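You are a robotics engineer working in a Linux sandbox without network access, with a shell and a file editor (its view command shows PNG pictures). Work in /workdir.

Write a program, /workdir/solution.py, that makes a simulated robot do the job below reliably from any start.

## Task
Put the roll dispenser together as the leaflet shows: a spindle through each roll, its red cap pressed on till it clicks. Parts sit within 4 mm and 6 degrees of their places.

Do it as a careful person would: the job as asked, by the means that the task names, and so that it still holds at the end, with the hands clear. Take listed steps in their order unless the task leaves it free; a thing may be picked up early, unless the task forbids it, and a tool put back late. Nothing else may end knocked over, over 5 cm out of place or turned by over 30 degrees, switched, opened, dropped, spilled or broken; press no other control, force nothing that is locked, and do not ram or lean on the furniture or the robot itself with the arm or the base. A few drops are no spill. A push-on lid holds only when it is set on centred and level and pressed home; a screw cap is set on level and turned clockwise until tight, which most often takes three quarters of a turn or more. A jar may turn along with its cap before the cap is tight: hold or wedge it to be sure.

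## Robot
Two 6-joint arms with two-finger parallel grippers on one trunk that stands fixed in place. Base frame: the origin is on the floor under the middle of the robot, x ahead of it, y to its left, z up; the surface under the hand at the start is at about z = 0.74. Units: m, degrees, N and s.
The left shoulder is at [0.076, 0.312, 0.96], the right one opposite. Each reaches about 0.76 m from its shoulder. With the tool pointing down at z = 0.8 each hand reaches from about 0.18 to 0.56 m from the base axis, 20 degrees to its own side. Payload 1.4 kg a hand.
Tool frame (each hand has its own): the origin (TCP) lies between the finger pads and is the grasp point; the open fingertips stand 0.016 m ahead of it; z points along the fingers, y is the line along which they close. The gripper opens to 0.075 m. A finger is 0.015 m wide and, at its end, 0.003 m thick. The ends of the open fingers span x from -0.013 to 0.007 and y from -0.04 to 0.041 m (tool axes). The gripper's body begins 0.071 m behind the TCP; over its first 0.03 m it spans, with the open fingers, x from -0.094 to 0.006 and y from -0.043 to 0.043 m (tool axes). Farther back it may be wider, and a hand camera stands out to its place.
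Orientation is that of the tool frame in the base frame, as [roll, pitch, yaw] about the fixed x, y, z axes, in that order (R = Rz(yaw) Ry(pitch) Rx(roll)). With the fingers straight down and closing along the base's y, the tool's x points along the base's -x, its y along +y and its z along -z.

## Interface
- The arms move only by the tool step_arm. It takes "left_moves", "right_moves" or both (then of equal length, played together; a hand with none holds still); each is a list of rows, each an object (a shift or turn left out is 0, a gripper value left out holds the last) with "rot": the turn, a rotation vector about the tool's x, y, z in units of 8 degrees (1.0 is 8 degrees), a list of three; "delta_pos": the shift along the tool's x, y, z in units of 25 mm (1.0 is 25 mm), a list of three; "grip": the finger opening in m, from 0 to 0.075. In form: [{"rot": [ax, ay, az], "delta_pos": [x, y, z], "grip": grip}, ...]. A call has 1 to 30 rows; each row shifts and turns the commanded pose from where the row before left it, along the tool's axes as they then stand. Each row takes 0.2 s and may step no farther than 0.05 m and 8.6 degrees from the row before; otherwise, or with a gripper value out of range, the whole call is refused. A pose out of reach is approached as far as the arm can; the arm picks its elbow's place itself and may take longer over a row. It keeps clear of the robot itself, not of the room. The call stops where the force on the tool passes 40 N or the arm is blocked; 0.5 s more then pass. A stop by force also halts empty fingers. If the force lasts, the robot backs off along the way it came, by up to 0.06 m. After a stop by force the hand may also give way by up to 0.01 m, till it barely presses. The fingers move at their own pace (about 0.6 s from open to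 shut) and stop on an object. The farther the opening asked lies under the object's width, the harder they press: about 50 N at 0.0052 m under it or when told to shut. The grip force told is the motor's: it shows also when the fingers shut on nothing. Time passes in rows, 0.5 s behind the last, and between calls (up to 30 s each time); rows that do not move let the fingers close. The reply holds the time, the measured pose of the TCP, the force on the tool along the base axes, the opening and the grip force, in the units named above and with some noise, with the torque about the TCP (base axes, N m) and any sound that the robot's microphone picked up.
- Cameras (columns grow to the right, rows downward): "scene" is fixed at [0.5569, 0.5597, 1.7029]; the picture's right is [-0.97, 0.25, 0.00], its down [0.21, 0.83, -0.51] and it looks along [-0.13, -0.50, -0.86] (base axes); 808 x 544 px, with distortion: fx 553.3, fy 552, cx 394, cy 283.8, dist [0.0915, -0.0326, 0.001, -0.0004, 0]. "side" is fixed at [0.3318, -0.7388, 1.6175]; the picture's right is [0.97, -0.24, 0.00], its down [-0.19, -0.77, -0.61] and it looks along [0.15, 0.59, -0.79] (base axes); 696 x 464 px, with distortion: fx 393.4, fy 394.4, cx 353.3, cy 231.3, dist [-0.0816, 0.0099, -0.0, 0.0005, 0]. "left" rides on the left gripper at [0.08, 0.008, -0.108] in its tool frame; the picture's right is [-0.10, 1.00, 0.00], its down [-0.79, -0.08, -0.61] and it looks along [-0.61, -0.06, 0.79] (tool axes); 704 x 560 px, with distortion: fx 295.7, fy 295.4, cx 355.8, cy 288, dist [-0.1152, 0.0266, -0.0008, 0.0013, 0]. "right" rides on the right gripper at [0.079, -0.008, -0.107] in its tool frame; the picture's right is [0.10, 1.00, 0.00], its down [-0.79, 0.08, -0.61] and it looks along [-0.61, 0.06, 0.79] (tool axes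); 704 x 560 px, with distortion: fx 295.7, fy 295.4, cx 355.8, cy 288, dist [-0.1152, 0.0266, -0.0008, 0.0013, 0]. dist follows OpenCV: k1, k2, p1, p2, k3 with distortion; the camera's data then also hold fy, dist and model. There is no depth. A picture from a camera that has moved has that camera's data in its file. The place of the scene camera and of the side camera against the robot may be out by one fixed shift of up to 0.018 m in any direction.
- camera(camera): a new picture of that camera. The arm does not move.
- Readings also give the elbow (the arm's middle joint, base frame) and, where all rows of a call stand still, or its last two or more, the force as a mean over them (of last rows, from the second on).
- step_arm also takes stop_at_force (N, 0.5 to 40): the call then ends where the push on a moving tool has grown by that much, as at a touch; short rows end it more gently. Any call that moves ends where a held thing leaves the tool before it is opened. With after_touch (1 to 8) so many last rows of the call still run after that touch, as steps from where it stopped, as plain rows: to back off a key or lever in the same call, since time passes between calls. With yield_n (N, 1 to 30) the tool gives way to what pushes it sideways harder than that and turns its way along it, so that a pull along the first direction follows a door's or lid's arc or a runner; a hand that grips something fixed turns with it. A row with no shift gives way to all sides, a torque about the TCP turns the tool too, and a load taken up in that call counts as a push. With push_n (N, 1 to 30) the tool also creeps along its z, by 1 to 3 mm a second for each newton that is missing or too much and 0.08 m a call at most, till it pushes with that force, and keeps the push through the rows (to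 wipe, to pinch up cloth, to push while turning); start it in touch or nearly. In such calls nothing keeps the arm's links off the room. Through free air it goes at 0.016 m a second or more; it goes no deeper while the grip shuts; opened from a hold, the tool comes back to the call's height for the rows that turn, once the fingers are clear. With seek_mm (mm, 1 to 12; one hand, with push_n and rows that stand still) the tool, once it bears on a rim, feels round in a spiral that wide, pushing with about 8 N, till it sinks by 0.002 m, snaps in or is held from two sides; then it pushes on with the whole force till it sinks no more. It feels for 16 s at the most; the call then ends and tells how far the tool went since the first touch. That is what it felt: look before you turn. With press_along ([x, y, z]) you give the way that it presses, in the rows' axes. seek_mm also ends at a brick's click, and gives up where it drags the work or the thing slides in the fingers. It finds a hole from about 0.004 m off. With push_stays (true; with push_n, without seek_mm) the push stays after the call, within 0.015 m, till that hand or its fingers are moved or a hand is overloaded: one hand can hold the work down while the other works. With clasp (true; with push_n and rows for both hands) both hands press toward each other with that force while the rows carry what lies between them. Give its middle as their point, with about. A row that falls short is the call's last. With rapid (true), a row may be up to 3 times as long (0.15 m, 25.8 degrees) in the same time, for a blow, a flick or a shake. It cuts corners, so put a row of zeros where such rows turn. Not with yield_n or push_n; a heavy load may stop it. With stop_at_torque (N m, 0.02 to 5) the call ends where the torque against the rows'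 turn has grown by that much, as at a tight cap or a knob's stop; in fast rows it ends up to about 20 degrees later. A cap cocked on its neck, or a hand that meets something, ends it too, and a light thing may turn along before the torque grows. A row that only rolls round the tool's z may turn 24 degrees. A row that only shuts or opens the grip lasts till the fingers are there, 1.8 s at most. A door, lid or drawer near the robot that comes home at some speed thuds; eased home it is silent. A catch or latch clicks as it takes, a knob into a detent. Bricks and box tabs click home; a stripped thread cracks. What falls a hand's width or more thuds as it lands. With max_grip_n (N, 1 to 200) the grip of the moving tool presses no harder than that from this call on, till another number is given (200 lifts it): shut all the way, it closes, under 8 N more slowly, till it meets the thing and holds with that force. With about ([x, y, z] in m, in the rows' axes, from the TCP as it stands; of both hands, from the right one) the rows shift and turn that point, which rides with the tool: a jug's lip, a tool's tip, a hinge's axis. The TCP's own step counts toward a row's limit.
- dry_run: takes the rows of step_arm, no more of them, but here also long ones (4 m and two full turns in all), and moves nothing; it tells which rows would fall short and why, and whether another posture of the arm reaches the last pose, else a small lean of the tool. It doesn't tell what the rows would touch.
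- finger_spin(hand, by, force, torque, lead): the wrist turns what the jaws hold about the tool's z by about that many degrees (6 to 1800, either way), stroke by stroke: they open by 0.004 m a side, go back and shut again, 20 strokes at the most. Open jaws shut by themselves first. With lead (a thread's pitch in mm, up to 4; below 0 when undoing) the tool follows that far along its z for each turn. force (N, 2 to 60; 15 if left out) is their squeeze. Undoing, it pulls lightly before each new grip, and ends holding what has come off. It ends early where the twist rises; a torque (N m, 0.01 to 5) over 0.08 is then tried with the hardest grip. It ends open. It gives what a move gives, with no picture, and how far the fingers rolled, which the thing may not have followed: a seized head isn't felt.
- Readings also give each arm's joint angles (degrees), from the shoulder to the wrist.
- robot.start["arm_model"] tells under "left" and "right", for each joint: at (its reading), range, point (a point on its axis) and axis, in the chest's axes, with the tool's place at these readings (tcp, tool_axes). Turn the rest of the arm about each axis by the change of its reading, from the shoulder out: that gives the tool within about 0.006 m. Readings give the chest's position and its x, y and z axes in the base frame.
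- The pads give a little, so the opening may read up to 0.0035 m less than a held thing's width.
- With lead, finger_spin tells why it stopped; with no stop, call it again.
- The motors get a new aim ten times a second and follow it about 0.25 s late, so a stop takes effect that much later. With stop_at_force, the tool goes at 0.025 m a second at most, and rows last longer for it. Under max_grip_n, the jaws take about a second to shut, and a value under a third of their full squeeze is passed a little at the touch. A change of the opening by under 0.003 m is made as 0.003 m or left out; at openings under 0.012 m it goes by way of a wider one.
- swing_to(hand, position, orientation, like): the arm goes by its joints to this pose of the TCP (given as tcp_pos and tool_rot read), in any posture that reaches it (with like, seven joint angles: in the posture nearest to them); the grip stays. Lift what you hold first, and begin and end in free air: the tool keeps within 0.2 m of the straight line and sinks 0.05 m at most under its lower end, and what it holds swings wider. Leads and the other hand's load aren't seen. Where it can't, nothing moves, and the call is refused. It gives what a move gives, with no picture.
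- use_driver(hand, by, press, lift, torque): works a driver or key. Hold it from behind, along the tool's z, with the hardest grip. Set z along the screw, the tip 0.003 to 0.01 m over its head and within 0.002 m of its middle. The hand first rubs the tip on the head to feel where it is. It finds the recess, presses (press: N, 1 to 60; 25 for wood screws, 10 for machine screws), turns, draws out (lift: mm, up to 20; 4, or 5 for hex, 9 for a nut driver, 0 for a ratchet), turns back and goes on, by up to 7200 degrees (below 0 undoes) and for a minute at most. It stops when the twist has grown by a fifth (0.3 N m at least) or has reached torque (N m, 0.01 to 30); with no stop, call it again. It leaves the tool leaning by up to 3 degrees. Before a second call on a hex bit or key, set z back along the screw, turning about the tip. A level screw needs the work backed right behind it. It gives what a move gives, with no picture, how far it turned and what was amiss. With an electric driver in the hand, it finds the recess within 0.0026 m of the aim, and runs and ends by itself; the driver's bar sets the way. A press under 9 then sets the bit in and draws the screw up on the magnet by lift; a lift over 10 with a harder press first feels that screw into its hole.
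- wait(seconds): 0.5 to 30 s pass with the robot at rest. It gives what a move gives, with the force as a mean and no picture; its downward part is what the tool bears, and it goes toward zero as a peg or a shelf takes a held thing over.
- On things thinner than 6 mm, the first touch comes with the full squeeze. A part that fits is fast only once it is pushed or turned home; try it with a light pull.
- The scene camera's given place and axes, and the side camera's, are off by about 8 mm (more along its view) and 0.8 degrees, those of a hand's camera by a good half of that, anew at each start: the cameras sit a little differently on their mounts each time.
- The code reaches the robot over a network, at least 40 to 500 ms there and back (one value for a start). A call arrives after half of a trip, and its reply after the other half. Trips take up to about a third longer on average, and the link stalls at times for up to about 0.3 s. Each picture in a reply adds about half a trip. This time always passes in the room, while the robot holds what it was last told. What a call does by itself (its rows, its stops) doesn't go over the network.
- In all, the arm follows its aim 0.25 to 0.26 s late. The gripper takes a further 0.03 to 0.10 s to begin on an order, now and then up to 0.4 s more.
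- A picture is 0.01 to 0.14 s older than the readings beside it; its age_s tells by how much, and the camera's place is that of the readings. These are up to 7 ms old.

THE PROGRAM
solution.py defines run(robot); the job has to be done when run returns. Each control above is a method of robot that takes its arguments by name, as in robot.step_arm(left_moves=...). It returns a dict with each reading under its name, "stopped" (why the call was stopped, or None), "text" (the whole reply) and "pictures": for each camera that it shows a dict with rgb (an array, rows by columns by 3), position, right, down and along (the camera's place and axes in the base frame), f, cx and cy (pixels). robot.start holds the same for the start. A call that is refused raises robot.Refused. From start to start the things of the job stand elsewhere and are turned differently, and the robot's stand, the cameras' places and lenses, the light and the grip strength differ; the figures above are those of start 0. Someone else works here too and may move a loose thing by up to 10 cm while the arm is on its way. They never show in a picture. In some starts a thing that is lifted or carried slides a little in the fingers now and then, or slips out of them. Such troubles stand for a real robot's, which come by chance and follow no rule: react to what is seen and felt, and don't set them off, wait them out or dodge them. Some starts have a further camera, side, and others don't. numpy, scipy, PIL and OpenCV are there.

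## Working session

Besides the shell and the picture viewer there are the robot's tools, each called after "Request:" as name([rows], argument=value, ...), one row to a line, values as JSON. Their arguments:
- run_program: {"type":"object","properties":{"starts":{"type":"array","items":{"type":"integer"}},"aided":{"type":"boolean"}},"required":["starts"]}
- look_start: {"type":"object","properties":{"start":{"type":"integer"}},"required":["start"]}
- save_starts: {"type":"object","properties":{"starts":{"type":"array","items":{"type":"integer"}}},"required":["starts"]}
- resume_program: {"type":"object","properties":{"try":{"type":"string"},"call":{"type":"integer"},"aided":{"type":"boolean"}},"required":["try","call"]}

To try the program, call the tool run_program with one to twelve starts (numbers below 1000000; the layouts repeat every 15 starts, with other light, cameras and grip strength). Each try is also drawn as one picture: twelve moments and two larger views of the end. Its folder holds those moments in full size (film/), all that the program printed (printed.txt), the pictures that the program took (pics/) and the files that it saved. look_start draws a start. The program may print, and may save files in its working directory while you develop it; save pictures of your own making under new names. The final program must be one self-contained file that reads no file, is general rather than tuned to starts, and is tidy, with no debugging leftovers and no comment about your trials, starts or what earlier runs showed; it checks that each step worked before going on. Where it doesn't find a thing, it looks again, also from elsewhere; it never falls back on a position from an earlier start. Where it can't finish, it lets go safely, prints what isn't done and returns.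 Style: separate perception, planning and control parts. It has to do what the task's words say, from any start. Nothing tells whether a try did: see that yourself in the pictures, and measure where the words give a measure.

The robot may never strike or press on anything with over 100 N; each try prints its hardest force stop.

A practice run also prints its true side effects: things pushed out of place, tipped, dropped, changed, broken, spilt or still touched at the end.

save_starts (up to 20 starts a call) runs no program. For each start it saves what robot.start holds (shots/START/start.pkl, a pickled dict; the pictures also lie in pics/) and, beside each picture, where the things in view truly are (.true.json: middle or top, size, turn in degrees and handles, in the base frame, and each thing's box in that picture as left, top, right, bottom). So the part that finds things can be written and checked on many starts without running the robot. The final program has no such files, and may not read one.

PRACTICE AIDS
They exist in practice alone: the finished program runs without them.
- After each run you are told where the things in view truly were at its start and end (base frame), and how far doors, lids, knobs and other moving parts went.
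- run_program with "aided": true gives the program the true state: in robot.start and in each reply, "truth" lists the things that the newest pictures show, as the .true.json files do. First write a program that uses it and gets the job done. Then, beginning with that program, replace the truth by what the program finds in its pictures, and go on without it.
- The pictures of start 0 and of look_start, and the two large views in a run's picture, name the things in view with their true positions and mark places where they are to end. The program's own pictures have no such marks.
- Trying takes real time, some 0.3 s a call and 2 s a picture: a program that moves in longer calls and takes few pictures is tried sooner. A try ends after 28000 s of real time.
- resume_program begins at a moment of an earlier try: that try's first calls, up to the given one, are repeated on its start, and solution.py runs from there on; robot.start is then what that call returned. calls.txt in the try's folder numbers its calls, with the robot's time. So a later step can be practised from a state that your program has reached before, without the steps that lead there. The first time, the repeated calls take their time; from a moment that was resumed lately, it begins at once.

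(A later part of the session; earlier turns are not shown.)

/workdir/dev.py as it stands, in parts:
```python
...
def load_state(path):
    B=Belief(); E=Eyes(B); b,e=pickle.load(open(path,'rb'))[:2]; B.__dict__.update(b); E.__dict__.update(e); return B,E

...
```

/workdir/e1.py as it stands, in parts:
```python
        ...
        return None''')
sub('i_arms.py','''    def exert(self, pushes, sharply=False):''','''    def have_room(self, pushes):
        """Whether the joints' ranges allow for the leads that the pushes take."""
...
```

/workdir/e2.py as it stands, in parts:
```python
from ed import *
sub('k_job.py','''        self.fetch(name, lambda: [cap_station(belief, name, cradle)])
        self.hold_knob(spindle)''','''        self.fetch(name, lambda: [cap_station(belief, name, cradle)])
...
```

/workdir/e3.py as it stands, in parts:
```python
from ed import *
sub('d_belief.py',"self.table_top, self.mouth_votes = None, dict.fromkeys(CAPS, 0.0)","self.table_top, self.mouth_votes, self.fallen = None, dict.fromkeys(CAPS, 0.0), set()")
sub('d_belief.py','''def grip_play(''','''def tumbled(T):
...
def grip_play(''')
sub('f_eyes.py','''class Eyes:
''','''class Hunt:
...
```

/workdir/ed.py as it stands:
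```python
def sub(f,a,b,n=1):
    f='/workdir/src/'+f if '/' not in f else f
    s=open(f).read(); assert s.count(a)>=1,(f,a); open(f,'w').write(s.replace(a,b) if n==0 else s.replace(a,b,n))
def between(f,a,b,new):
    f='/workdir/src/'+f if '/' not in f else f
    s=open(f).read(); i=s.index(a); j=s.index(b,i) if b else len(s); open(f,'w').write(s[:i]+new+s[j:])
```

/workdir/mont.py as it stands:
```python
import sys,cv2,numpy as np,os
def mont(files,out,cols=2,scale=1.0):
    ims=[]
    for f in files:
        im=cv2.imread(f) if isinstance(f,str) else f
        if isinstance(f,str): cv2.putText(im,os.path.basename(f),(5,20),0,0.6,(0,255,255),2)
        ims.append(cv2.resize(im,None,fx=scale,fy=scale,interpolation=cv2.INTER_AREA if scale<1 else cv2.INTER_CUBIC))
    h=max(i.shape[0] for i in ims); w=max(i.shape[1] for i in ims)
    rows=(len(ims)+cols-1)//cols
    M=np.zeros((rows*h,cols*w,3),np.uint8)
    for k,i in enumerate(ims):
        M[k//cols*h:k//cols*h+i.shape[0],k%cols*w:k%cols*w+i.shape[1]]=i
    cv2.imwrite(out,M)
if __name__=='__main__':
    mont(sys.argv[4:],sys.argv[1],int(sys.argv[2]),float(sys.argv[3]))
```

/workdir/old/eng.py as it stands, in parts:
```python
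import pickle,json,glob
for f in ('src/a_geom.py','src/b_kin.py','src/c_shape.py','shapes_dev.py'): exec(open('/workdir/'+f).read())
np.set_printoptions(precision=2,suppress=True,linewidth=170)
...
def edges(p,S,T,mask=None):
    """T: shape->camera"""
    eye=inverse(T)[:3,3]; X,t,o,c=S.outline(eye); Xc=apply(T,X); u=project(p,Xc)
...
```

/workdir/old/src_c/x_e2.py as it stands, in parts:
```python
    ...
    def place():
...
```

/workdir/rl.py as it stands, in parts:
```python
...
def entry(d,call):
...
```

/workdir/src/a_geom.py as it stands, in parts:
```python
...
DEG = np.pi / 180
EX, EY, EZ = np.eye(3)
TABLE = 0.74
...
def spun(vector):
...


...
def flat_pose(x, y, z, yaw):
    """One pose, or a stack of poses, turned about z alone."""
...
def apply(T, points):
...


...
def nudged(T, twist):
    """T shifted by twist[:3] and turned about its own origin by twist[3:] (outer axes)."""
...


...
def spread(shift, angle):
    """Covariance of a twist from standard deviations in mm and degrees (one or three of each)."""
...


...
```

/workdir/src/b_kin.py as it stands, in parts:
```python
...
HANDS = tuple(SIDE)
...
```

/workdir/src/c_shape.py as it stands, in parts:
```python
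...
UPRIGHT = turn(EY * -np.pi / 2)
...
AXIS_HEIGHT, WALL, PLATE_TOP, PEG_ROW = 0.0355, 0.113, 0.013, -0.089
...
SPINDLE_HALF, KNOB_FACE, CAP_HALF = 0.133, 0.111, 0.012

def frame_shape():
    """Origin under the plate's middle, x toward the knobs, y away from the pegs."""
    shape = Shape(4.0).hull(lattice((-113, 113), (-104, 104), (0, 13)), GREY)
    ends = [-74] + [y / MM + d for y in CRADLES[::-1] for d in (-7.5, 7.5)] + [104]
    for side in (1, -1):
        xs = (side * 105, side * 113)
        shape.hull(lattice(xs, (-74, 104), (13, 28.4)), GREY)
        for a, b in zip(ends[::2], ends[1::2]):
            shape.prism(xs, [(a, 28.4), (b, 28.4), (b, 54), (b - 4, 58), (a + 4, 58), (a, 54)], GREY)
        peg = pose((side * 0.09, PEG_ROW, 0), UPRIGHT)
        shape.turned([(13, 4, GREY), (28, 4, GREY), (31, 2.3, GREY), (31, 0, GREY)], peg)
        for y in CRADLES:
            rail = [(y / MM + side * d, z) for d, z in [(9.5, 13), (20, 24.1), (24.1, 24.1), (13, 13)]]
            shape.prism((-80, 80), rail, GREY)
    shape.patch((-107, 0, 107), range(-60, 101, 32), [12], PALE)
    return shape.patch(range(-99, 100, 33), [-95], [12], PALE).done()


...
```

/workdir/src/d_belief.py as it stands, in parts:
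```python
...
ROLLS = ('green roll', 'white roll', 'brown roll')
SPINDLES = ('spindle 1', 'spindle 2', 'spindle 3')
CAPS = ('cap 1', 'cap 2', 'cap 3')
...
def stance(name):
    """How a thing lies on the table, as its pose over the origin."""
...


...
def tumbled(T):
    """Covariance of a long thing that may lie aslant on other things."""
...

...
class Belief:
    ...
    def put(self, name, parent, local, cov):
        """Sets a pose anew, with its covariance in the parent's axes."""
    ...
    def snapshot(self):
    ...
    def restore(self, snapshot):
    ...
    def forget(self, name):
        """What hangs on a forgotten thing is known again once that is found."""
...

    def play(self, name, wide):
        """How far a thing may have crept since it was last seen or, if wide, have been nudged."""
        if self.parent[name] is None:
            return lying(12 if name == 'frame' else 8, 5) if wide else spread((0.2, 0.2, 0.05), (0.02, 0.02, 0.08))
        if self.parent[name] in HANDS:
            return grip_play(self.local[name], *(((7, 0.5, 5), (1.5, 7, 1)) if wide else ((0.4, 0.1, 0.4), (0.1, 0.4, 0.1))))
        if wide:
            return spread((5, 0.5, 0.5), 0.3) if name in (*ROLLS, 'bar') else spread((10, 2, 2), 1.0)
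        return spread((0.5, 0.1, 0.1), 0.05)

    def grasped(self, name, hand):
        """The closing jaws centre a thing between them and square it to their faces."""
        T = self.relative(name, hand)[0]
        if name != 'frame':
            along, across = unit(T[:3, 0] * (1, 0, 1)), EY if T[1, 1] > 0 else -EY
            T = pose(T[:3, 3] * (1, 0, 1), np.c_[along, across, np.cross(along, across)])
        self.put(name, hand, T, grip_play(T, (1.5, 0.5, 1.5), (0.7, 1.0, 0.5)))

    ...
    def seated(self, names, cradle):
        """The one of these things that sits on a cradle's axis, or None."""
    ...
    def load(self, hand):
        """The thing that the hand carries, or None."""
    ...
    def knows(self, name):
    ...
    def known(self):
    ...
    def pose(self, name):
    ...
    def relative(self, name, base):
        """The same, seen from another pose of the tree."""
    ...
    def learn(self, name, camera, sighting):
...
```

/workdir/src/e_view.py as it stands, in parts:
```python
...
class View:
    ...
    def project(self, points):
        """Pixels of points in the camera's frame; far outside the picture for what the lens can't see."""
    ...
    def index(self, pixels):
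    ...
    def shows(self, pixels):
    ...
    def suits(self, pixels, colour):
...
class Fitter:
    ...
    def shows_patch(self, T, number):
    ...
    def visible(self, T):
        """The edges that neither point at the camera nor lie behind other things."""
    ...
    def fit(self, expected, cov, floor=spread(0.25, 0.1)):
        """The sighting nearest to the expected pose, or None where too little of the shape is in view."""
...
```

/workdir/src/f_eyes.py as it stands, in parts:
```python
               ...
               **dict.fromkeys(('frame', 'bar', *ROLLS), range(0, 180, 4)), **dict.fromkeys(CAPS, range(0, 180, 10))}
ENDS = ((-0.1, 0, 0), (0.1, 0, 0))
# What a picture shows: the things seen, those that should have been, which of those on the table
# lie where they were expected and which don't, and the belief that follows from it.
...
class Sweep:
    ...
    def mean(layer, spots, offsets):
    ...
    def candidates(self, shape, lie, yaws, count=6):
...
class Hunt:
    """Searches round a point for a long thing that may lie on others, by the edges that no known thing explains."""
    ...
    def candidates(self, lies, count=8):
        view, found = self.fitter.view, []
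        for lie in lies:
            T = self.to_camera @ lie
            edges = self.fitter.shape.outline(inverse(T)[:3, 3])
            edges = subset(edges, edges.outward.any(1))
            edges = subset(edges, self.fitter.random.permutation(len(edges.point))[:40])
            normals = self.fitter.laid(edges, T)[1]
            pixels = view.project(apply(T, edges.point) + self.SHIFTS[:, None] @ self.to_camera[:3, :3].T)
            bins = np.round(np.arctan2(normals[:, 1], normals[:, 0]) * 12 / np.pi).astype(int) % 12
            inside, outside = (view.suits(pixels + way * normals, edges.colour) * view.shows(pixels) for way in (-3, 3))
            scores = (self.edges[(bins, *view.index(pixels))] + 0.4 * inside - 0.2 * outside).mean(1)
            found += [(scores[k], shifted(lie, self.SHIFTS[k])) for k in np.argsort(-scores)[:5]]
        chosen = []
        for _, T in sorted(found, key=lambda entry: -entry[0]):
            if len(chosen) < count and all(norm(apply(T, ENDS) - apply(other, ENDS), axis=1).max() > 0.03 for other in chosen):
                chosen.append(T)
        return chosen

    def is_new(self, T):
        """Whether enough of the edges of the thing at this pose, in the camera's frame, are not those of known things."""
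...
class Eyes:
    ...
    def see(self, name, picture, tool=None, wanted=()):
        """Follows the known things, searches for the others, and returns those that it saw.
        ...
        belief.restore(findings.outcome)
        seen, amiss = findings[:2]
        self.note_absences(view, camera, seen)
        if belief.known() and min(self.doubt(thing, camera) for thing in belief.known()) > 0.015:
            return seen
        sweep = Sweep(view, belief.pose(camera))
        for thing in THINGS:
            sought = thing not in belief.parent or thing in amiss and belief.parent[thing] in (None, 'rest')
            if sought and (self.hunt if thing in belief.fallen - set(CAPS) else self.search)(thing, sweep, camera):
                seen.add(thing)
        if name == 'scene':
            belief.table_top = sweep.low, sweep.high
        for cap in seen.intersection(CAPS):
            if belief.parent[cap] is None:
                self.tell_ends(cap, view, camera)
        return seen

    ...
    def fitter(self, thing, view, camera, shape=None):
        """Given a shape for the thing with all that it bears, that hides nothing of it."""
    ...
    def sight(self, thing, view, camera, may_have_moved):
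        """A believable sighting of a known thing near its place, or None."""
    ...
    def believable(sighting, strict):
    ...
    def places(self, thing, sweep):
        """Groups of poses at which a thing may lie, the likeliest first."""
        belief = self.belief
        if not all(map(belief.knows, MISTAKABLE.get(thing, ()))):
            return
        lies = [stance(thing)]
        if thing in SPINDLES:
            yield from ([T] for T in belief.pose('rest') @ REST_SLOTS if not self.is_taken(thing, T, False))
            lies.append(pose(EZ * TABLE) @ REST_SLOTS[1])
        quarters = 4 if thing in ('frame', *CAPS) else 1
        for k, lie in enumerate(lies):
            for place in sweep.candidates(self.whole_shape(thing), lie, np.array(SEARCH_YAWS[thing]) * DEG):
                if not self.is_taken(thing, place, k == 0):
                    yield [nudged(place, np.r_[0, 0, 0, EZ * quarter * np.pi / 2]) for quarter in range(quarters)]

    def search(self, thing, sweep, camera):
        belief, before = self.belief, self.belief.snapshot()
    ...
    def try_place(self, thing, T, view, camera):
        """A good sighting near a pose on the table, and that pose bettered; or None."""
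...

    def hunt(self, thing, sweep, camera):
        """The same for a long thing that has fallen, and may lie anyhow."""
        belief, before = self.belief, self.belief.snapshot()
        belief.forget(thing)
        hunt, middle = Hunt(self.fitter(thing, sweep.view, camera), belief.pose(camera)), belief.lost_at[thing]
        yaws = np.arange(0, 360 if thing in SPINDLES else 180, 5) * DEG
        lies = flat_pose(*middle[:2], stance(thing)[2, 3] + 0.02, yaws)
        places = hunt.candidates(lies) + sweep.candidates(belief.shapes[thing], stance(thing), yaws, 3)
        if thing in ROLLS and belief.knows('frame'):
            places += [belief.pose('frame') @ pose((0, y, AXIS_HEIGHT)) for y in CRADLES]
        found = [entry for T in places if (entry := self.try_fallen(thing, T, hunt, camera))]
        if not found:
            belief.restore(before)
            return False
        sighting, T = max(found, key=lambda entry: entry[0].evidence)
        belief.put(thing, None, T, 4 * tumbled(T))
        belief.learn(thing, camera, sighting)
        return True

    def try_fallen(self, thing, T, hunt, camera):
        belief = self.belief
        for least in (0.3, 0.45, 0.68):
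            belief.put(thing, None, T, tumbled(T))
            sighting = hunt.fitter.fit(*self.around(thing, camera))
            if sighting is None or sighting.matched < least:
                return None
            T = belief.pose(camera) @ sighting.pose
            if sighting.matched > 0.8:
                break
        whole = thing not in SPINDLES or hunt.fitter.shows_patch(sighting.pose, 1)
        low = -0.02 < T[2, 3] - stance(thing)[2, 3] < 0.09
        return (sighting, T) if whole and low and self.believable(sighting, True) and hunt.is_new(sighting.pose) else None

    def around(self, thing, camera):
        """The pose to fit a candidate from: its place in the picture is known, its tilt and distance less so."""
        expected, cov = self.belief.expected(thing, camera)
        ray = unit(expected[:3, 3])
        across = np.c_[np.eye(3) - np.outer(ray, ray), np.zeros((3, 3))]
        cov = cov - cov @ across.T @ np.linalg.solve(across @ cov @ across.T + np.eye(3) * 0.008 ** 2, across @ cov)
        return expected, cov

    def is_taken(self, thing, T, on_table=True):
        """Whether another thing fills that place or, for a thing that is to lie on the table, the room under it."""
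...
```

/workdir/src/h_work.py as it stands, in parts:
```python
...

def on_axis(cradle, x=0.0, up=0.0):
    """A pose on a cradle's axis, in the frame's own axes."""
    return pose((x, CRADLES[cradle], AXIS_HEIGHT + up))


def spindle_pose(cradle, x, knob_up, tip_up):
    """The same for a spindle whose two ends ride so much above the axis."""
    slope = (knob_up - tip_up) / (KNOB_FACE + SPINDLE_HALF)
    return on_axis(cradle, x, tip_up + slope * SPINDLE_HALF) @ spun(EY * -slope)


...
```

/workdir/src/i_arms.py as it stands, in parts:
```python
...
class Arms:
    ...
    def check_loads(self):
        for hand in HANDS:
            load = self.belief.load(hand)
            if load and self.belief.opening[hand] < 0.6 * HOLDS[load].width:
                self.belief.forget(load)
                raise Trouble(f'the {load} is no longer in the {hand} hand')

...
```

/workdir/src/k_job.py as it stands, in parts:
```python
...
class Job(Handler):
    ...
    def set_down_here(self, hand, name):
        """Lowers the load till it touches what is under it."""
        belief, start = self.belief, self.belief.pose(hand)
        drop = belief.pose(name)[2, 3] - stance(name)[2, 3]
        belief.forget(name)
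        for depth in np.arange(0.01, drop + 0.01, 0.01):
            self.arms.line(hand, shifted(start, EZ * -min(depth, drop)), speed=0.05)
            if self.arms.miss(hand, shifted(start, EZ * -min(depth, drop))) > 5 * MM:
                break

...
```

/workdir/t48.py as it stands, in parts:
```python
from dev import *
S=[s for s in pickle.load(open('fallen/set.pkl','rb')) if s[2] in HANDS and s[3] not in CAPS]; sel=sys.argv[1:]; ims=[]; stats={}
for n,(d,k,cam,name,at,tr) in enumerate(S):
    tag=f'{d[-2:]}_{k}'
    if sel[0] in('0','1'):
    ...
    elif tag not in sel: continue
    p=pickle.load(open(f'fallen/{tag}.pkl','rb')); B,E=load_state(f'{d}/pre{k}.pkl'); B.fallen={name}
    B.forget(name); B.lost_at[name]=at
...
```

View /workdir/v/a.png

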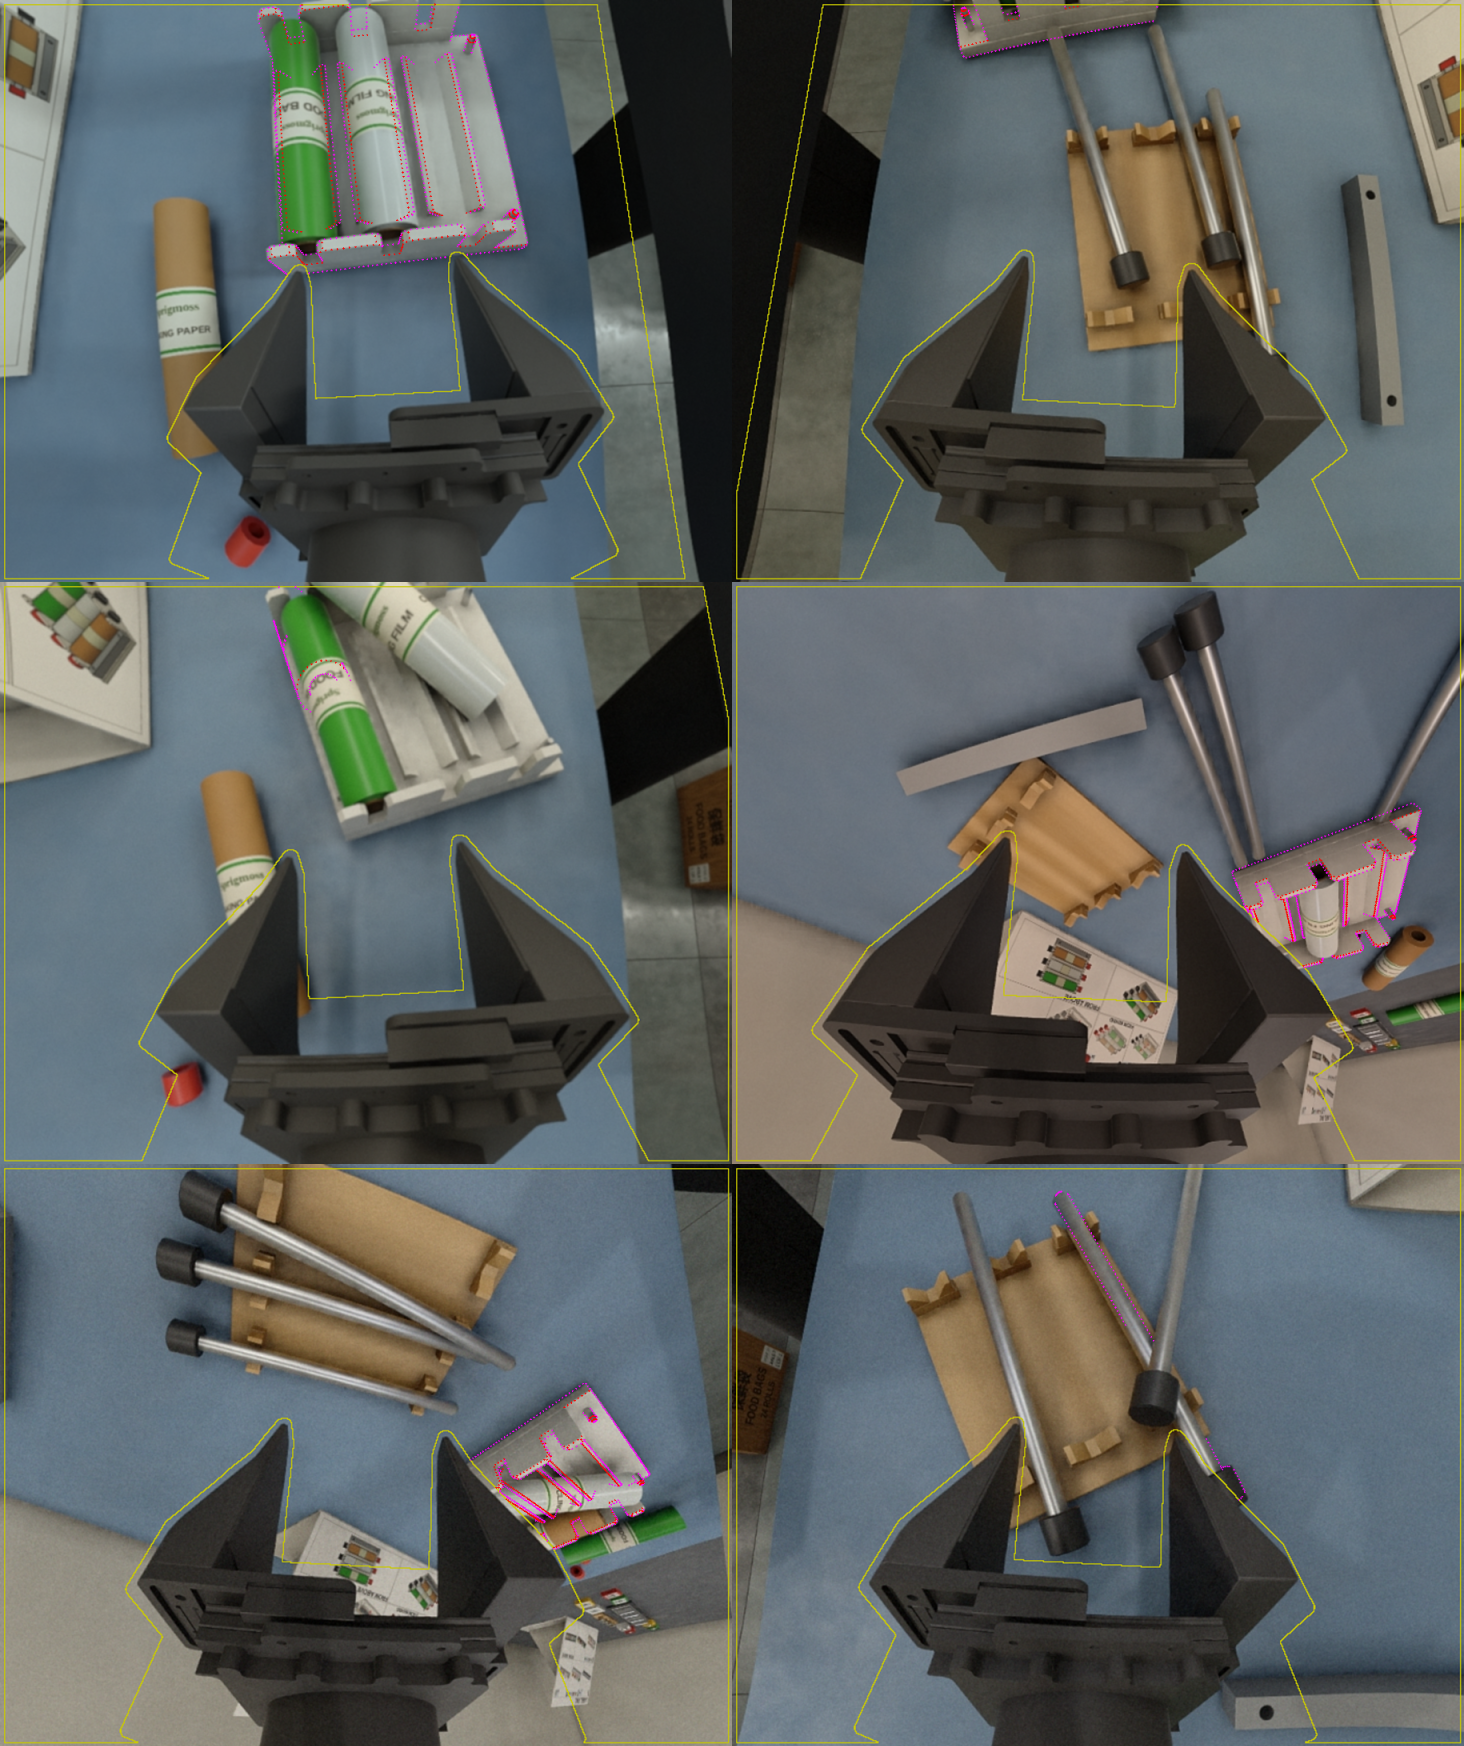

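```bash
cd /workdir; python3 - <<'E'
from ed import *
sub('f_eyes.py',"""            pixels = view.project(apply(T, edges.point) + self.SHIFTS[:, None] @ self.to_camera[:3, :3].T)
            bins = np.round(np.arctan2(normals[:, 1], normals[:, 0]) * 12 / np.pi).astype(int) % 12
            inside, outside = (view.suits(pixels + way * normals, edges.colour) * view.shows(pixels) for way in (-3, 3))
            scores = (self.edges[(bins, *view.index(pixels))] + 0.4 * inside - 0.2 * outside).mean(1)
""","""            pixels = view.project(apply(T, edges.point) + shifts)
            bins = np.round(np.arctan2(normals[:, 1], normals[:, 0]) * 12 / np.pi).astype(int) % 12
            inside, outside = (view.suits(pixels + way * normals, edges.colour) * view.shows(pixels) for way in (-3, 3))
            scores = (self.edges[(bins, *view.index(pixels))] + 0.3 * inside - 0.2 * outside).mean(1)
            for points, colour in self.fitter.shape.patches:
                pixels = view.project(apply(T, points) + shifts)
                scores += 0.2 * (view.suits(pixels, colour) * view.shows(pixels)).mean(1)
""")
sub('f_eyes.py',"""        view, found = self.fitter.view, []
        for lie in lies:""","""        view, shifts, found = self.fitter.view, self.SHIFTS[:, None] @ self.to_camera[:3, :3].T, []
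        for lie in lies:""")
sub('f_eyes.py',"""        if thing in ROLLS and belief.knows('frame'):
            places += [belief.pose('frame') @ pose((0, y, AXIS_HEIGHT)) for y in CRADLES]
        found = [entry for T in places if (entry := self.try_fallen(thing, T, hunt, camera))]
        if not found:
            belief.restore(before)
            return False
        sighting, T = max(found, key=lambda entry: entry[0].evidence)
""","""        places += [T @ ON_SIDE for T in places if thing == 'bar']
        found = [self.try_fallen(thing, T, hunt, camera) for T in places]
        for y in CRADLES if thing in ROLLS and belief.knows('frame') else ():
            found.append(self.try_place(thing, belief.pose('frame') @ pose((0, y, AXIS_HEIGHT)), sweep.view, camera))
        if not any(found):
            belief.restore(before)
            return False
        sighting, T = max(filter(None, found), key=lambda entry: entry[0].evidence)
""")
sub('f_eyes.py',"ENDS = ((-0.1, 0, 0), (0.1, 0, 0))\n","ENDS, ON_SIDE = ((-0.1, 0, 0), (0.1, 0, 0)), spun(EX * np.pi / 2)\n")
sub('f_eyes.py',"""        return (sighting, T) if whole and low and self.believable(sighting, True) and hunt.is_new(sighting.pose) else None""",
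"""        good = self.believable(sighting, True) and sighting.matched * sighting.share > 0.55
        return (sighting, T) if whole and low and good and hunt.is_new(sighting.pose) else None""")
sub('f_eyes.py',"""            if sought and (self.hunt if thing in belief.fallen - set(CAPS) else self.search)(thing, sweep, camera):
""","""            anyhow = name in HANDS and thing in belief.fallen and thing not in CAPS
            if sought and (self.hunt if anyhow else self.search)(thing, sweep, camera):
""")
E
export OMP_NUM_THREADS=1 OPENBLAS_NUM_THREADS=1; (python3 t48.py 0 > o0.txt 2>&1 &) ; python3 t48.py 1 > o1.txt 2>&1; sleep 15; sort o0.txt o1.txt | cut -c1-170
```

```text
45_119 le brown roll ([0.348, 0.036, 0.776], 64) [-5.  4.  2.] sdz1 yaw0 pitch0 n257 m0.95 c0.70 sh0.83 en0.96 new0.41 11s
45_138 ri spindle 1 ([0.498, -0.216, 0.754], 93) [-16.  -2.  20.] sdz4 yaw0 pitch9 n214 m0.78 c0.74 sh0.97 en0.58 new0.90 14s
45_169 ri spindle 3 ([-0.081, -0.451, 0.011], 92) -  16s
45_253 ri bar ([0.517, -0.183, 0.768], 9) [-3.  4. -2.] sdz4 yaw0 pitch-8 n229 m0.99 c0.96 sh0.98 en1.00 new0.85 16s
47_115 ri spindle 3 ([0.212, -0.187, 0.747], 90) -  15s
47_183 ri bar ([0.576, -0.18, 0.765], 36) [-19. -13.  24.] sdz18 yaw0 pitch-5 n55 m0.89 c1.00 sh0.85 en1.00 new0.87 17s
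47_49 le green roll ([0.435, 0.052, 0.776], 24) [-4.  3.  0.] sdz1 yaw0 pitch0 n265 m0.92 c0.64 sh0.86 en0.98 new0.42 10s
47_64 le white roll ([0.374, 0.043, 0.776], 12) -  9s
51_156 ri spindle 2 ([0.389, -0.035, 0.761], 89) [106.  18.  -1.] sdz3 yaw-8 pitch5 n157 m0.85 c0.58 sh0.72 en0.97 new0.80 19s
51_243 le bar ([0.33, 0.161, 0.819], 0) [-43.  44. -52.] sdz7 yaw-46 pitch5 n127 m0.81 c0.93 sh0.89 en1.00 new0.83 16s
51_59 le green roll ([0.389, 0.155, 0.786], 45) [20.  1. -1.] sdz1 yaw-1 pitch0 n161 m0.98 c0.74 sh0.62 en1.00 new0.46 11s
52_110 le brown roll ([0.529, 0.208, 0.797], 52) [ 8. -4. -0.] sdz1 yaw0 pitch-21 n249 m0.98 c0.85 sh0.97 en1.00 new0.91 10s
52_162 ri spindle 3 ([0.469, -0.142, 0.754], 93) [ 3.  1. -3.] sdz11 yaw0 pitch-5 n220 m0.69 c0.82 sh1.00 en0.65 new0.96 21s
52_211 le bar ([0.289, -0.091, 0.039], 164) -  15s
52_57 le green roll ([0.584, 0.761, 0.762], 163) -  8s
52_93 le white roll ([0.434, 0.069, 0.801], 93) -  8s
54_130 ri spindle 1 ([0.383, -0.143, 0.751], 92) [11. -7.  6.] sdz3 yaw-4 pitch3 n218 m0.92 c0.95 sh1.00 en1.00 new1.00 13s
54_162 ri spindle 3 ([0.21, -0.079, 0.747], 90) -  13s
54_213 ri bar ([0.494, -0.292, 0.753], 70) [10. -6.  0.] sdz5 yaw0 pitch0 n137 m1.00 c1.00 sh1.00 en1.00 new0.96 13s
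54_47 le green roll ([0.298, 0.954, 0.762], 80) -  9s
58_105 ri spindle 1 ([0.418, -0.25, 0.765], 85) -  14s
58_128 ri spindle 2 ([0.524, -0.153, 0.763], 97) [-4. -4.  6.] sdz3 yaw-9 pitch8 n219 m0.83 c0.88 sh0.99 en0.90 new0.89 14s
58_143 ri spindle 3 ([0.536, -0.17, 0.763], 97) -  16s
58_73 le white roll ([0.425, 0.085, 0.786], 180) [-3.  1.  1.] sdz1 yaw0 pitch0 n264 m0.90 c0.67 sh0.96 en0.92 new0.70 10s
58_88 le brown roll ([0.494, 0.182, 0.786], 23) [-2. -0. -1.] sdz1 yaw0 pitch0 n194 m0.99 c0.91 sh0.78 en1.00 new0.71 10s
```

```bash
cd /workdir; cat > t49.py <<'E'
from dev import *
S=[s for s in pickle.load(open('fallen/set.pkl','rb')) if s[2] in HANDS and s[3] not in CAPS]; sel=sys.argv[1:]; ims=[]
for n,(d,k,cam,name,at,tr) in enumerate(S):
    tag=f'{d[-2:]}_{k}'
    if tag not in sel: continue
    p=pickle.load(open(f'fallen/{tag}.pkl','rb')); B,E=load_state(f'{d}/pre{k}.pkl'); B.fallen={name}
    B.forget(name); B.lost_at[name]=at
    tf=E.try_fallen; tiles=[]
    def spy(thing,T,hunt,camera):
        fits=[]; fit=hunt.fitter.fit
        def f(*a):
            s=fit(*a); fits.append(s); return s
        hunt.fitter.fit=f; r=tf(thing,T,hunt,camera); del hunt.fitter.fit
        im=p['rgb'][:,:,::-1].copy(); v=hunt.fitter.view
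        for P,col in ((hunt.to_camera@T,(0,255,255)),(fits[-1] and fits[-1].pose,(255,0,255))):
            if P is not None:
                for a in v.project(apply(P,hunt.fitter.visible(P).point)): cv2.circle(im,tuple(a.round().astype(int).tolist()),1,col,-1)
        cv2.putText(im,' '.join('m%.2f'%s.matched for s in fits if s)+' %s'%bool(r),(10,380),0,.9,(255,255,255),2)
        tiles.append(im[:400,:600]); return r
    E.try_fallen=spy
    E.see(cam,p,None,[name]); print(tag,B.known()); ims+=tiles[:3]
mont(ims,'v/a.png',3,0.8)
E
OMP_NUM_THREADS=1 python3 t49.py 58_105 52_162 45_138 58_143
```

```text
45_138 ['leaflet', 'frame', 'rest', 'green roll', 'white roll', 'bar', 'spindle 1', 'spindle 2', 'spindle 3', 'cap 1', 'cap 2', 'cap 3']
52_162 ['leaflet', 'frame', 'rest', 'bar', 'spindle 1', 'spindle 2', 'spindle 3', 'cap 1', 'cap 2', 'cap 3']
58_105 ['leaflet', 'frame', 'rest', 'green roll', 'bar', 'spindle 2', 'spindle 3', 'cap 1', 'cap 2', 'cap 3']
58_143 ['leaflet', 'frame', 'rest', 'green roll', 'bar', 'spindle 1', 'spindle 2', 'cap 1', 'cap 2', 'cap 3']
```

View /workdir/v/a.png

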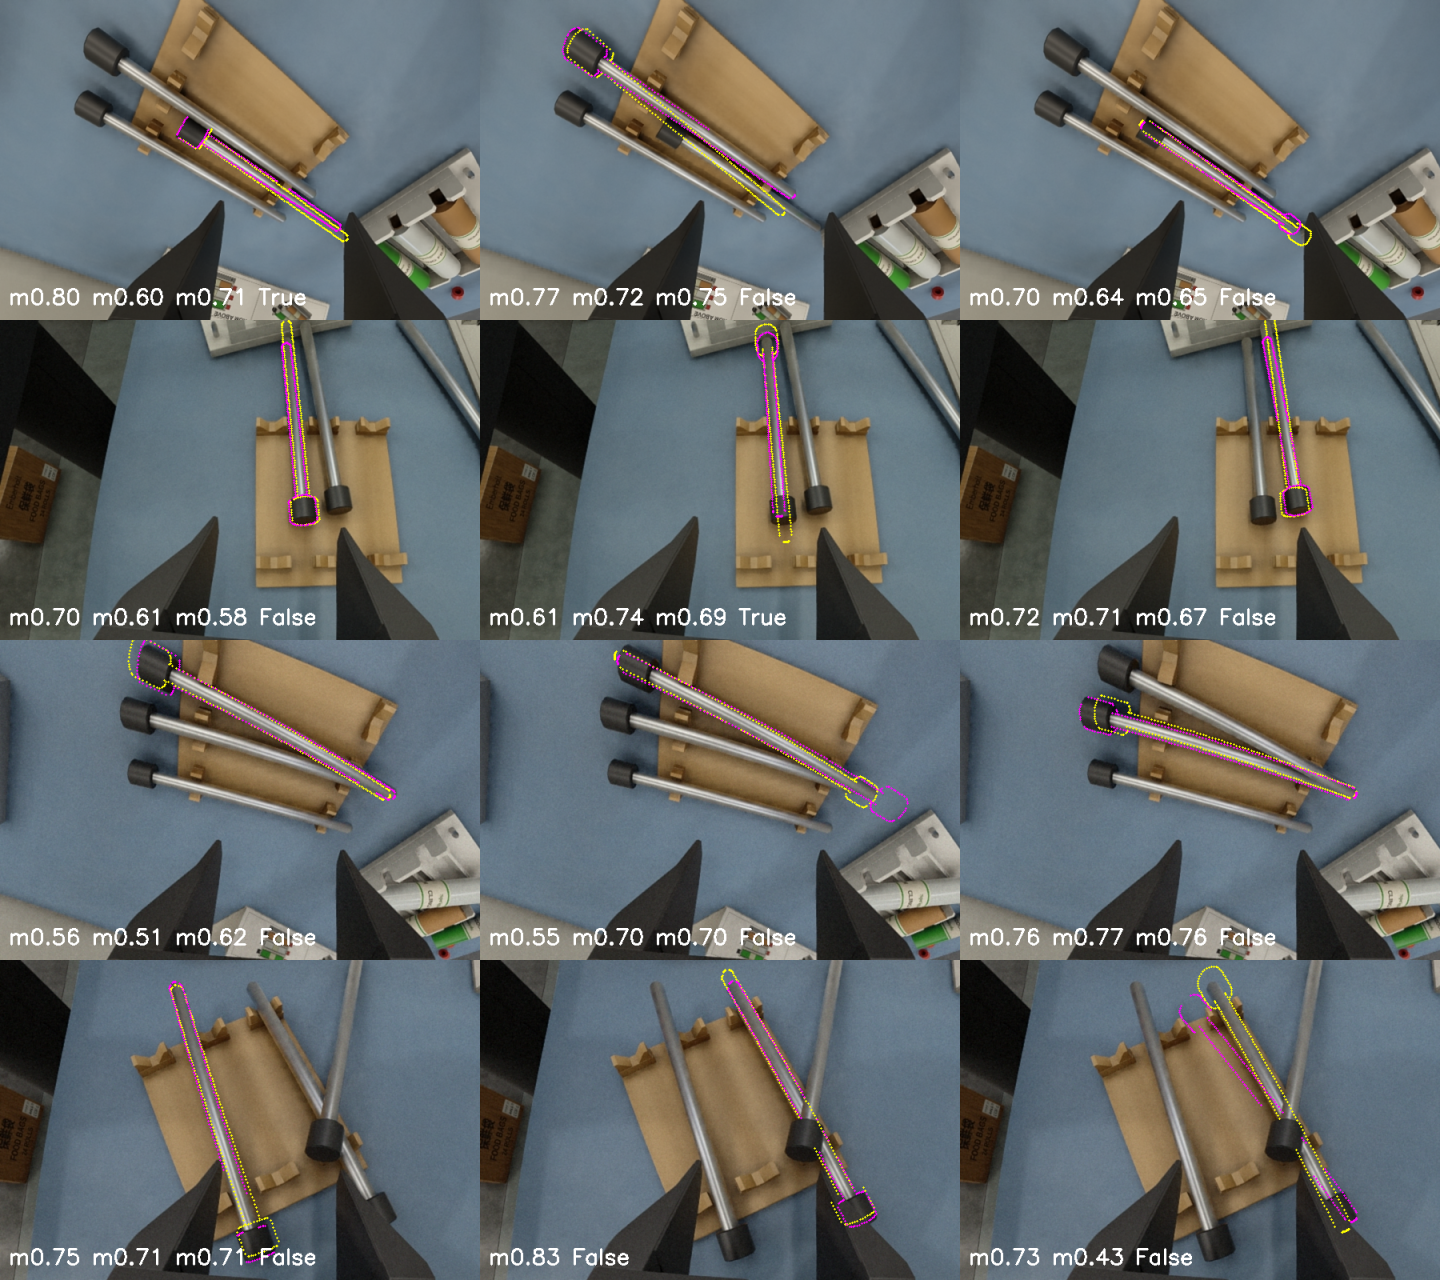

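```bash
cd /workdir; python3 - <<'E'
from ed import *
between('f_eyes.py',"    def try_fallen(self","    def around(self",'''    def try_fallen(self, thing, T, hunt, camera):
        """Betters a fit in wider and narrower tries, while it stays promising."""
        belief, best = self.belief, None
        for least, width in ((0.3, 1), (0.45, 0.4), (0.55, 1), (0.6, 0.4), (0.7, 0.7), (0.7, 0.2)):
            belief.put(thing, None, T, width ** 2 * tumbled(T))
            sighting = hunt.fitter.fit(*self.around(thing, camera))
            if sighting and (best is None or sighting.evidence > best.evidence):
                best, T = sighting, belief.pose(camera) @ sighting.pose
            if best is None or not least < best.matched < 0.9:
                break
        if not self.believable(best, True) or best.matched < (0.77 if thing in SPINDLES else 0.7):
            return None
        whole = best.matched * best.share > 0.55 and (thing not in SPINDLES or hunt.fitter.shows_patch(best.pose, 1))
        low = -0.02 < T[2, 3] - stance(thing)[2, 3] < 0.09
        return (best, T) if whole and low and hunt.is_new(best.pose) else None

''')
E
grep -n "def around" src/f_eyes.py
export OMP_NUM_THREADS=1 OPENBLAS_NUM_THREADS=1; (python3 t48.py 0 > o0.txt 2>&1 &) ; python3 t48.py 1 > o1.txt 2>&1; sleep 25; sort o0.txt o1.txt | cut -c1-170
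```

```text
416:    def around(self, thing, camera):
45_119 le brown roll ([0.348, 0.036, 0.776], 64) [-5.  4.  2.] sdz1 yaw0 pitch0 n257 m0.95 c0.70 sh0.83 en0.96 new0.41 10s
45_138 ri spindle 1 ([0.498, -0.216, 0.754], 93) [-7.  3.  4.] sdz3 yaw3 pitch4 n214 m0.78 c0.81 sh0.98 en0.88 new0.91 17s
45_169 ri spindle 3 ([-0.081, -0.451, 0.011], 92) -  19s
45_253 ri bar ([0.517, -0.183, 0.768], 9) [-3.  4. -2.] sdz4 yaw0 pitch-8 n230 m0.99 c0.95 sh0.98 en1.00 new0.85 19s
47_115 ri spindle 3 ([0.212, -0.187, 0.747], 90) [ 11. -24.  32.] sdz9 yaw5 pitch-6 n178 m0.78 c0.79 sh0.83 en0.53 new0.77 16s
47_183 ri bar ([0.576, -0.18, 0.765], 36) [-5.  4. -1.] sdz4 yaw0 pitch-5 n210 m0.96 c1.00 sh0.91 en1.00 new0.87 20s
47_49 le green roll ([0.435, 0.052, 0.776], 24) [-4.  3.  0.] sdz1 yaw0 pitch0 n284 m0.89 c0.61 sh0.90 en0.94 new0.41 14s
47_64 le white roll ([0.374, 0.043, 0.776], 12) -  11s
51_156 ri spindle 2 ([0.389, -0.035, 0.761], 89) [105.  18.  -1.] sdz3 yaw-8 pitch5 n155 m0.88 c0.57 sh0.71 en0.94 new0.79 18s
51_243 le bar ([0.33, 0.161, 0.819], 0) -  13s
51_59 le green roll ([0.389, 0.155, 0.786], 45) [20.  2. -0.] sdz1 yaw-1 pitch0 n173 m0.97 c0.69 sh0.63 en1.00 new0.45 11s
52_110 le brown roll ([0.529, 0.208, 0.797], 52) [ 8. -4. -0.] sdz1 yaw0 pitch-21 n245 m0.99 c0.86 sh0.96 en1.00 new0.92 11s
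52_162 ri spindle 3 ([0.469, -0.142, 0.754], 93) -  23s
52_211 le bar ([0.289, -0.091, 0.039], 164) -  18s
52_57 le green roll ([0.584, 0.761, 0.762], 163) -  10s
52_93 le white roll ([0.434, 0.069, 0.801], 93) -  10s
54_130 ri spindle 1 ([0.383, -0.143, 0.751], 92) [11. -7.  6.] sdz3 yaw-4 pitch3 n218 m0.92 c0.95 sh1.00 en0.95 new1.00 12s
54_162 ri spindle 3 ([0.21, -0.079, 0.747], 90) -  14s
54_213 ri bar ([0.494, -0.292, 0.753], 70) [11. -5.  0.] sdz5 yaw0 pitch0 n121 m1.00 c1.00 sh1.00 en1.00 new0.95 16s
54_47 le green roll ([0.298, 0.954, 0.762], 80) -  7s
58_105 ri spindle 1 ([0.418, -0.25, 0.765], 85) -  17s
58_128 ri spindle 2 ([0.524, -0.153, 0.763], 97) [-4. -4.  7.] sdz3 yaw-9 pitch8 n217 m0.83 c0.89 sh0.99 en0.92 new0.89 21s
58_143 ri spindle 3 ([0.536, -0.17, 0.763], 97) -  20s
58_73 le white roll ([0.425, 0.085, 0.786], 180) [-3.  1.  1.] sdz1 yaw0 pitch0 n263 m0.89 c0.67 sh0.96 en0.90 new0.69 12s
58_88 le brown roll ([0.494, 0.182, 0.786], 23) [-2. -0. -1.] sdz1 yaw0 pitch0 n196 m0.99 c0.92 sh0.79 en1.00 new0.71 10s
```

```bash
cd /workdir; OMP_NUM_THREADS=1 python3 t48.py 47_64 | tail -8 | cut -c1-150; OMP_NUM_THREADS=1 python3 t49.py 47_64 52_93 52_57
```

```text
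    white roll left sd15.9 164 m0.40 c0.54 e-2 sh0.59 surp 1.7 [689.03   5.41 777.  ] 90
    white roll left sd8.3 169 m0.52 c0.55 e33 sh0.60 surp 0.3 [690.12   4.79 777.31] 90
    white roll left sd15.9 182 m0.45 c0.53 e12 sh0.64 surp 0.7 [690.29   6.47 774.44] 94
    white roll left sd8.6 217 m0.60 c0.29 e76 sh0.78 surp 1.3 [430.85  60.57 775.55] -83
    white roll left sd8.6 238 m0.83 c0.15 e171 sh0.86 surp 2.0 [430.86  55.02 775.52] -84
    white roll left sd8.6 237 m0.34 c0.62 e-17 sh0.85 surp 5.1 [387.68  50.41 776.05] -84
    white roll left sd8.7 238 m0.34 c0.62 e-18 sh0.84 surp 8.5 [288.39  40.38 775.99] -84
47_64 le white roll ([0.374, 0.043, 0.776], 12) -  10s
47_64 ['leaflet', 'frame', 'rest', 'brown roll', 'bar', 'spindle 1', 'spindle 2', 'spindle 3', 'cap 1', 'cap 2', 'cap 3']
52_57 ['leaflet', 'frame', 'rest', 'white roll', 'brown roll', 'bar', 'spindle 1', 'spindle 2', 'spindle 3', 'cap 1', 'cap 2', 'cap 3']
52_93 ['leaflet', 'frame', 'rest', 'green roll', 'brown roll', 'bar', 'spindle 1', 'spindle 2', 'spindle 3', 'cap 1', 'cap 2', 'cap 3']
```

View /workdir/v/a.png

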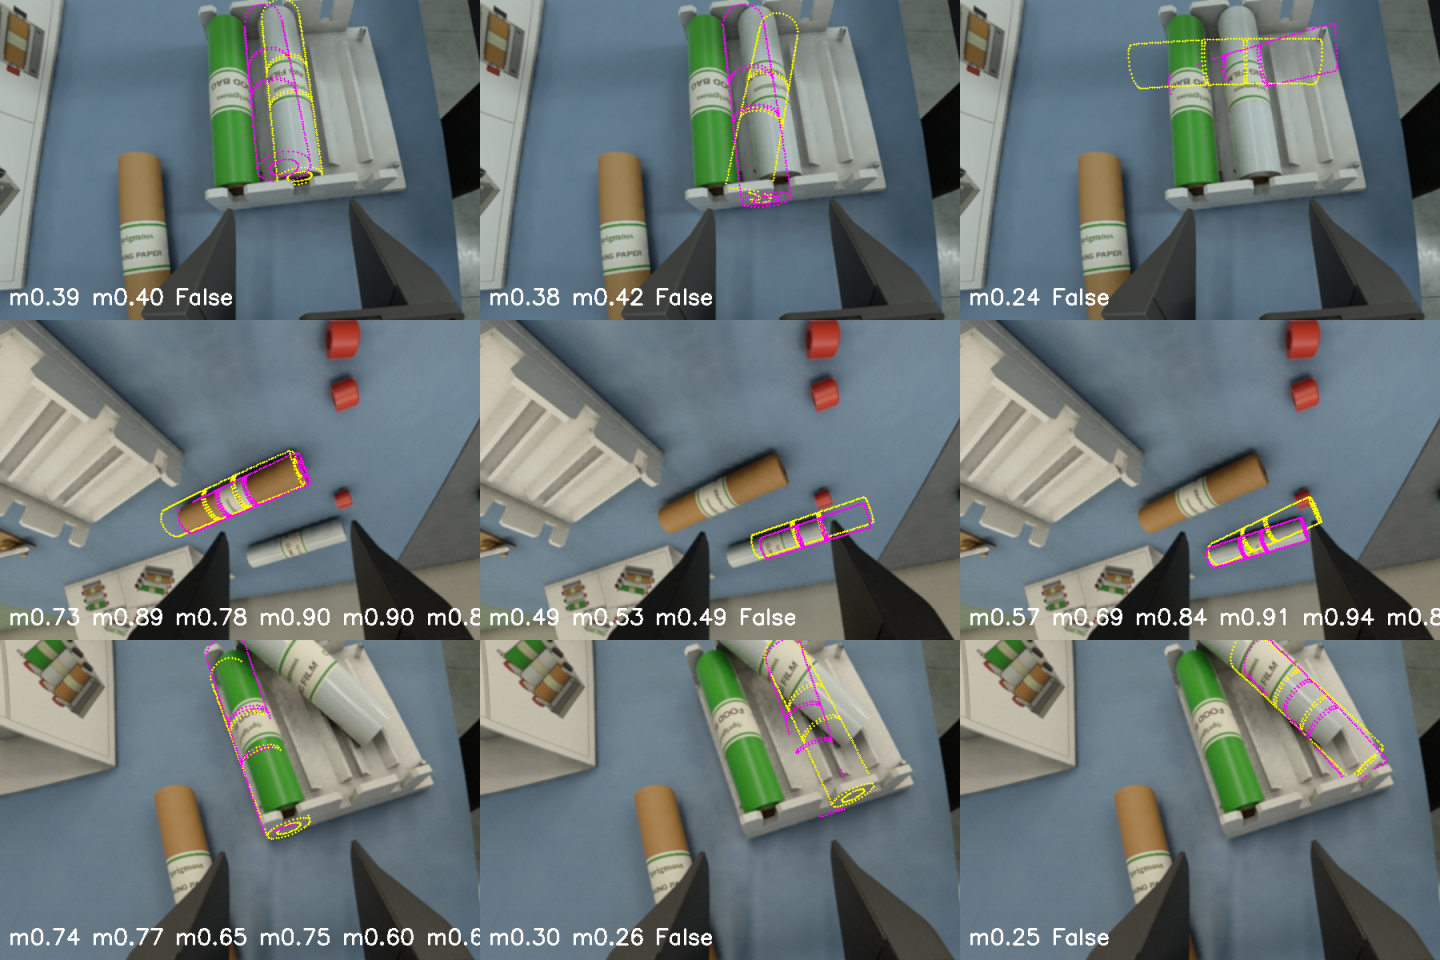

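```bash
cd /workdir; python3 - <<'E'
from ed import *
between('f_eyes.py',"    def hunt(self","    def try_fallen(self",'''    def hunt(self, thing, sweep, camera):
        """The same for a long thing that has fallen, and may lie anyhow."""
        belief, before = self.belief, self.belief.snapshot()
        belief.forget(thing)
        hunt, middle = Hunt(self.fitter(thing, sweep.view, camera), belief.pose(camera)), belief.lost_at[thing]
        for cradle in range(3) if thing in ROLLS and belief.knows('frame') else ():
            if not belief.seated(set(ROLLS) - {thing}, cradle):
                belief.put(thing, 'frame', on_axis(cradle), spread((4, 1, 1), 0.5))
                sighting = self.sight(thing, sweep.view, camera, False)
                if self.believable(sighting, True) and sighting.matched > 0.75:
                    belief.learn(thing, camera, sighting)
                    return True
        yaws = np.arange(0, 360 if thing in SPINDLES else 180, 5) * DEG
        lies = flat_pose(*middle[:2], stance(thing)[2, 3] + 0.02, yaws)
        places = hunt.candidates(lies) + sweep.candidates(belief.shapes[thing], stance(thing), yaws, 3)
        places += [T @ ON_SIDE for T in places if thing == 'bar']
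        found = [self.try_fallen(thing, T, hunt, camera) for T in places]
        if not any(found):
            belief.restore(before)
            return False
        sighting, T = max(filter(None, found), key=lambda entry: entry[0].evidence)
        belief.put(thing, None, T, 4 * tumbled(T))
        belief.learn(thing, camera, sighting)
        return True

''')
# on_axis moves to the shapes
sub('h_work.py','''def on_axis(cradle, x=0.0, up=0.0):
    """A pose on a cradle's axis, in the frame's own axes."""
    return pose((x, CRADLES[cradle], AXIS_HEIGHT + up))


def spindle_pose(cradle, x, knob_up, tip_up):
    """The same for a spindle whose two ends ride so much above the axis."""''','''def spindle_pose(cradle, x, knob_up, tip_up):
    """A spindle's pose in the frame's own axes, with its two ends so much above a cradle's axis."""''')
sub('c_shape.py','''def frame_shape():''','''def on_axis(cradle, x=0.0, up=0.0):
    """A pose on a cradle's axis, in the frame's own axes."""
    return pose((x, CRADLES[cradle], AXIS_HEIGHT + up))


def frame_shape():''')
# fallen caps may stand on an end
sub('f_eyes.py','''                if not self.is_taken(thing, place, k == 0):
                    yield [nudged(place, np.r_[0, 0, 0, EZ * quarter * np.pi / 2]) for quarter in range(quarters)]
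''','''                if not self.is_taken(thing, place, k == 0):
                    on_end = [pose((*place[:2, 3], TABLE + CAP_HALF), UPRIGHT)] * (thing in CAPS and thing in belief.fallen)
                    yield [nudged(place, np.r_[0, 0, 0, EZ * quarter * np.pi / 2]) for quarter in range(quarters)] + on_end
''')
sub('d_belief.py','''    def play(self, name, wide):''','''    def let_fall(self, name):
        """From now on till it is grasped, the thing may lie anyhow."""
        self.forget(name)
        self.fallen.add(name)

    def play(self, name, wide):''')
sub('d_belief.py','''        T = self.relative(name, hand)[0]
        if name != 'frame':''','''        T = self.relative(name, hand)[0]
        self.fallen.discard(name)
        if name != 'frame':''')
sub('i_arms.py',"""                self.belief.forget(load)
""","""                self.belief.let_fall(load)
""")
sub('k_job.py',"""        belief.forget(name)
        for depth in""","""        belief.let_fall(name)
        for depth in""")
E
grep -n "fallen" src/*.py | cut -c1-140
```

```text
src/d_belief.py:55:        self.table_top, self.mouth_votes, self.fallen = None, dict.fromkeys(CAPS, 0.0), set()
src/d_belief.py:89:        self.fallen.add(name)
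src/d_belief.py:104:        self.fallen.discard(name)
src/f_eyes.py:157:            anyhow = name in HANDS and thing in belief.fallen and thing not in CAPS
src/f_eyes.py:346:                    on_end = [pose((*place[:2, 3], TABLE + CAP_HALF), UPRIGHT)] * (thing in CAPS and thing in belief.falle
src/f_eyes.py:382:        """The same for a long thing that has fallen, and may lie anyhow."""
src/f_eyes.py:397:        found = [self.try_fallen(thing, T, hunt, camera) for T in places]
src/f_eyes.py:406:    def try_fallen(self, thing, T, hunt, camera):
```

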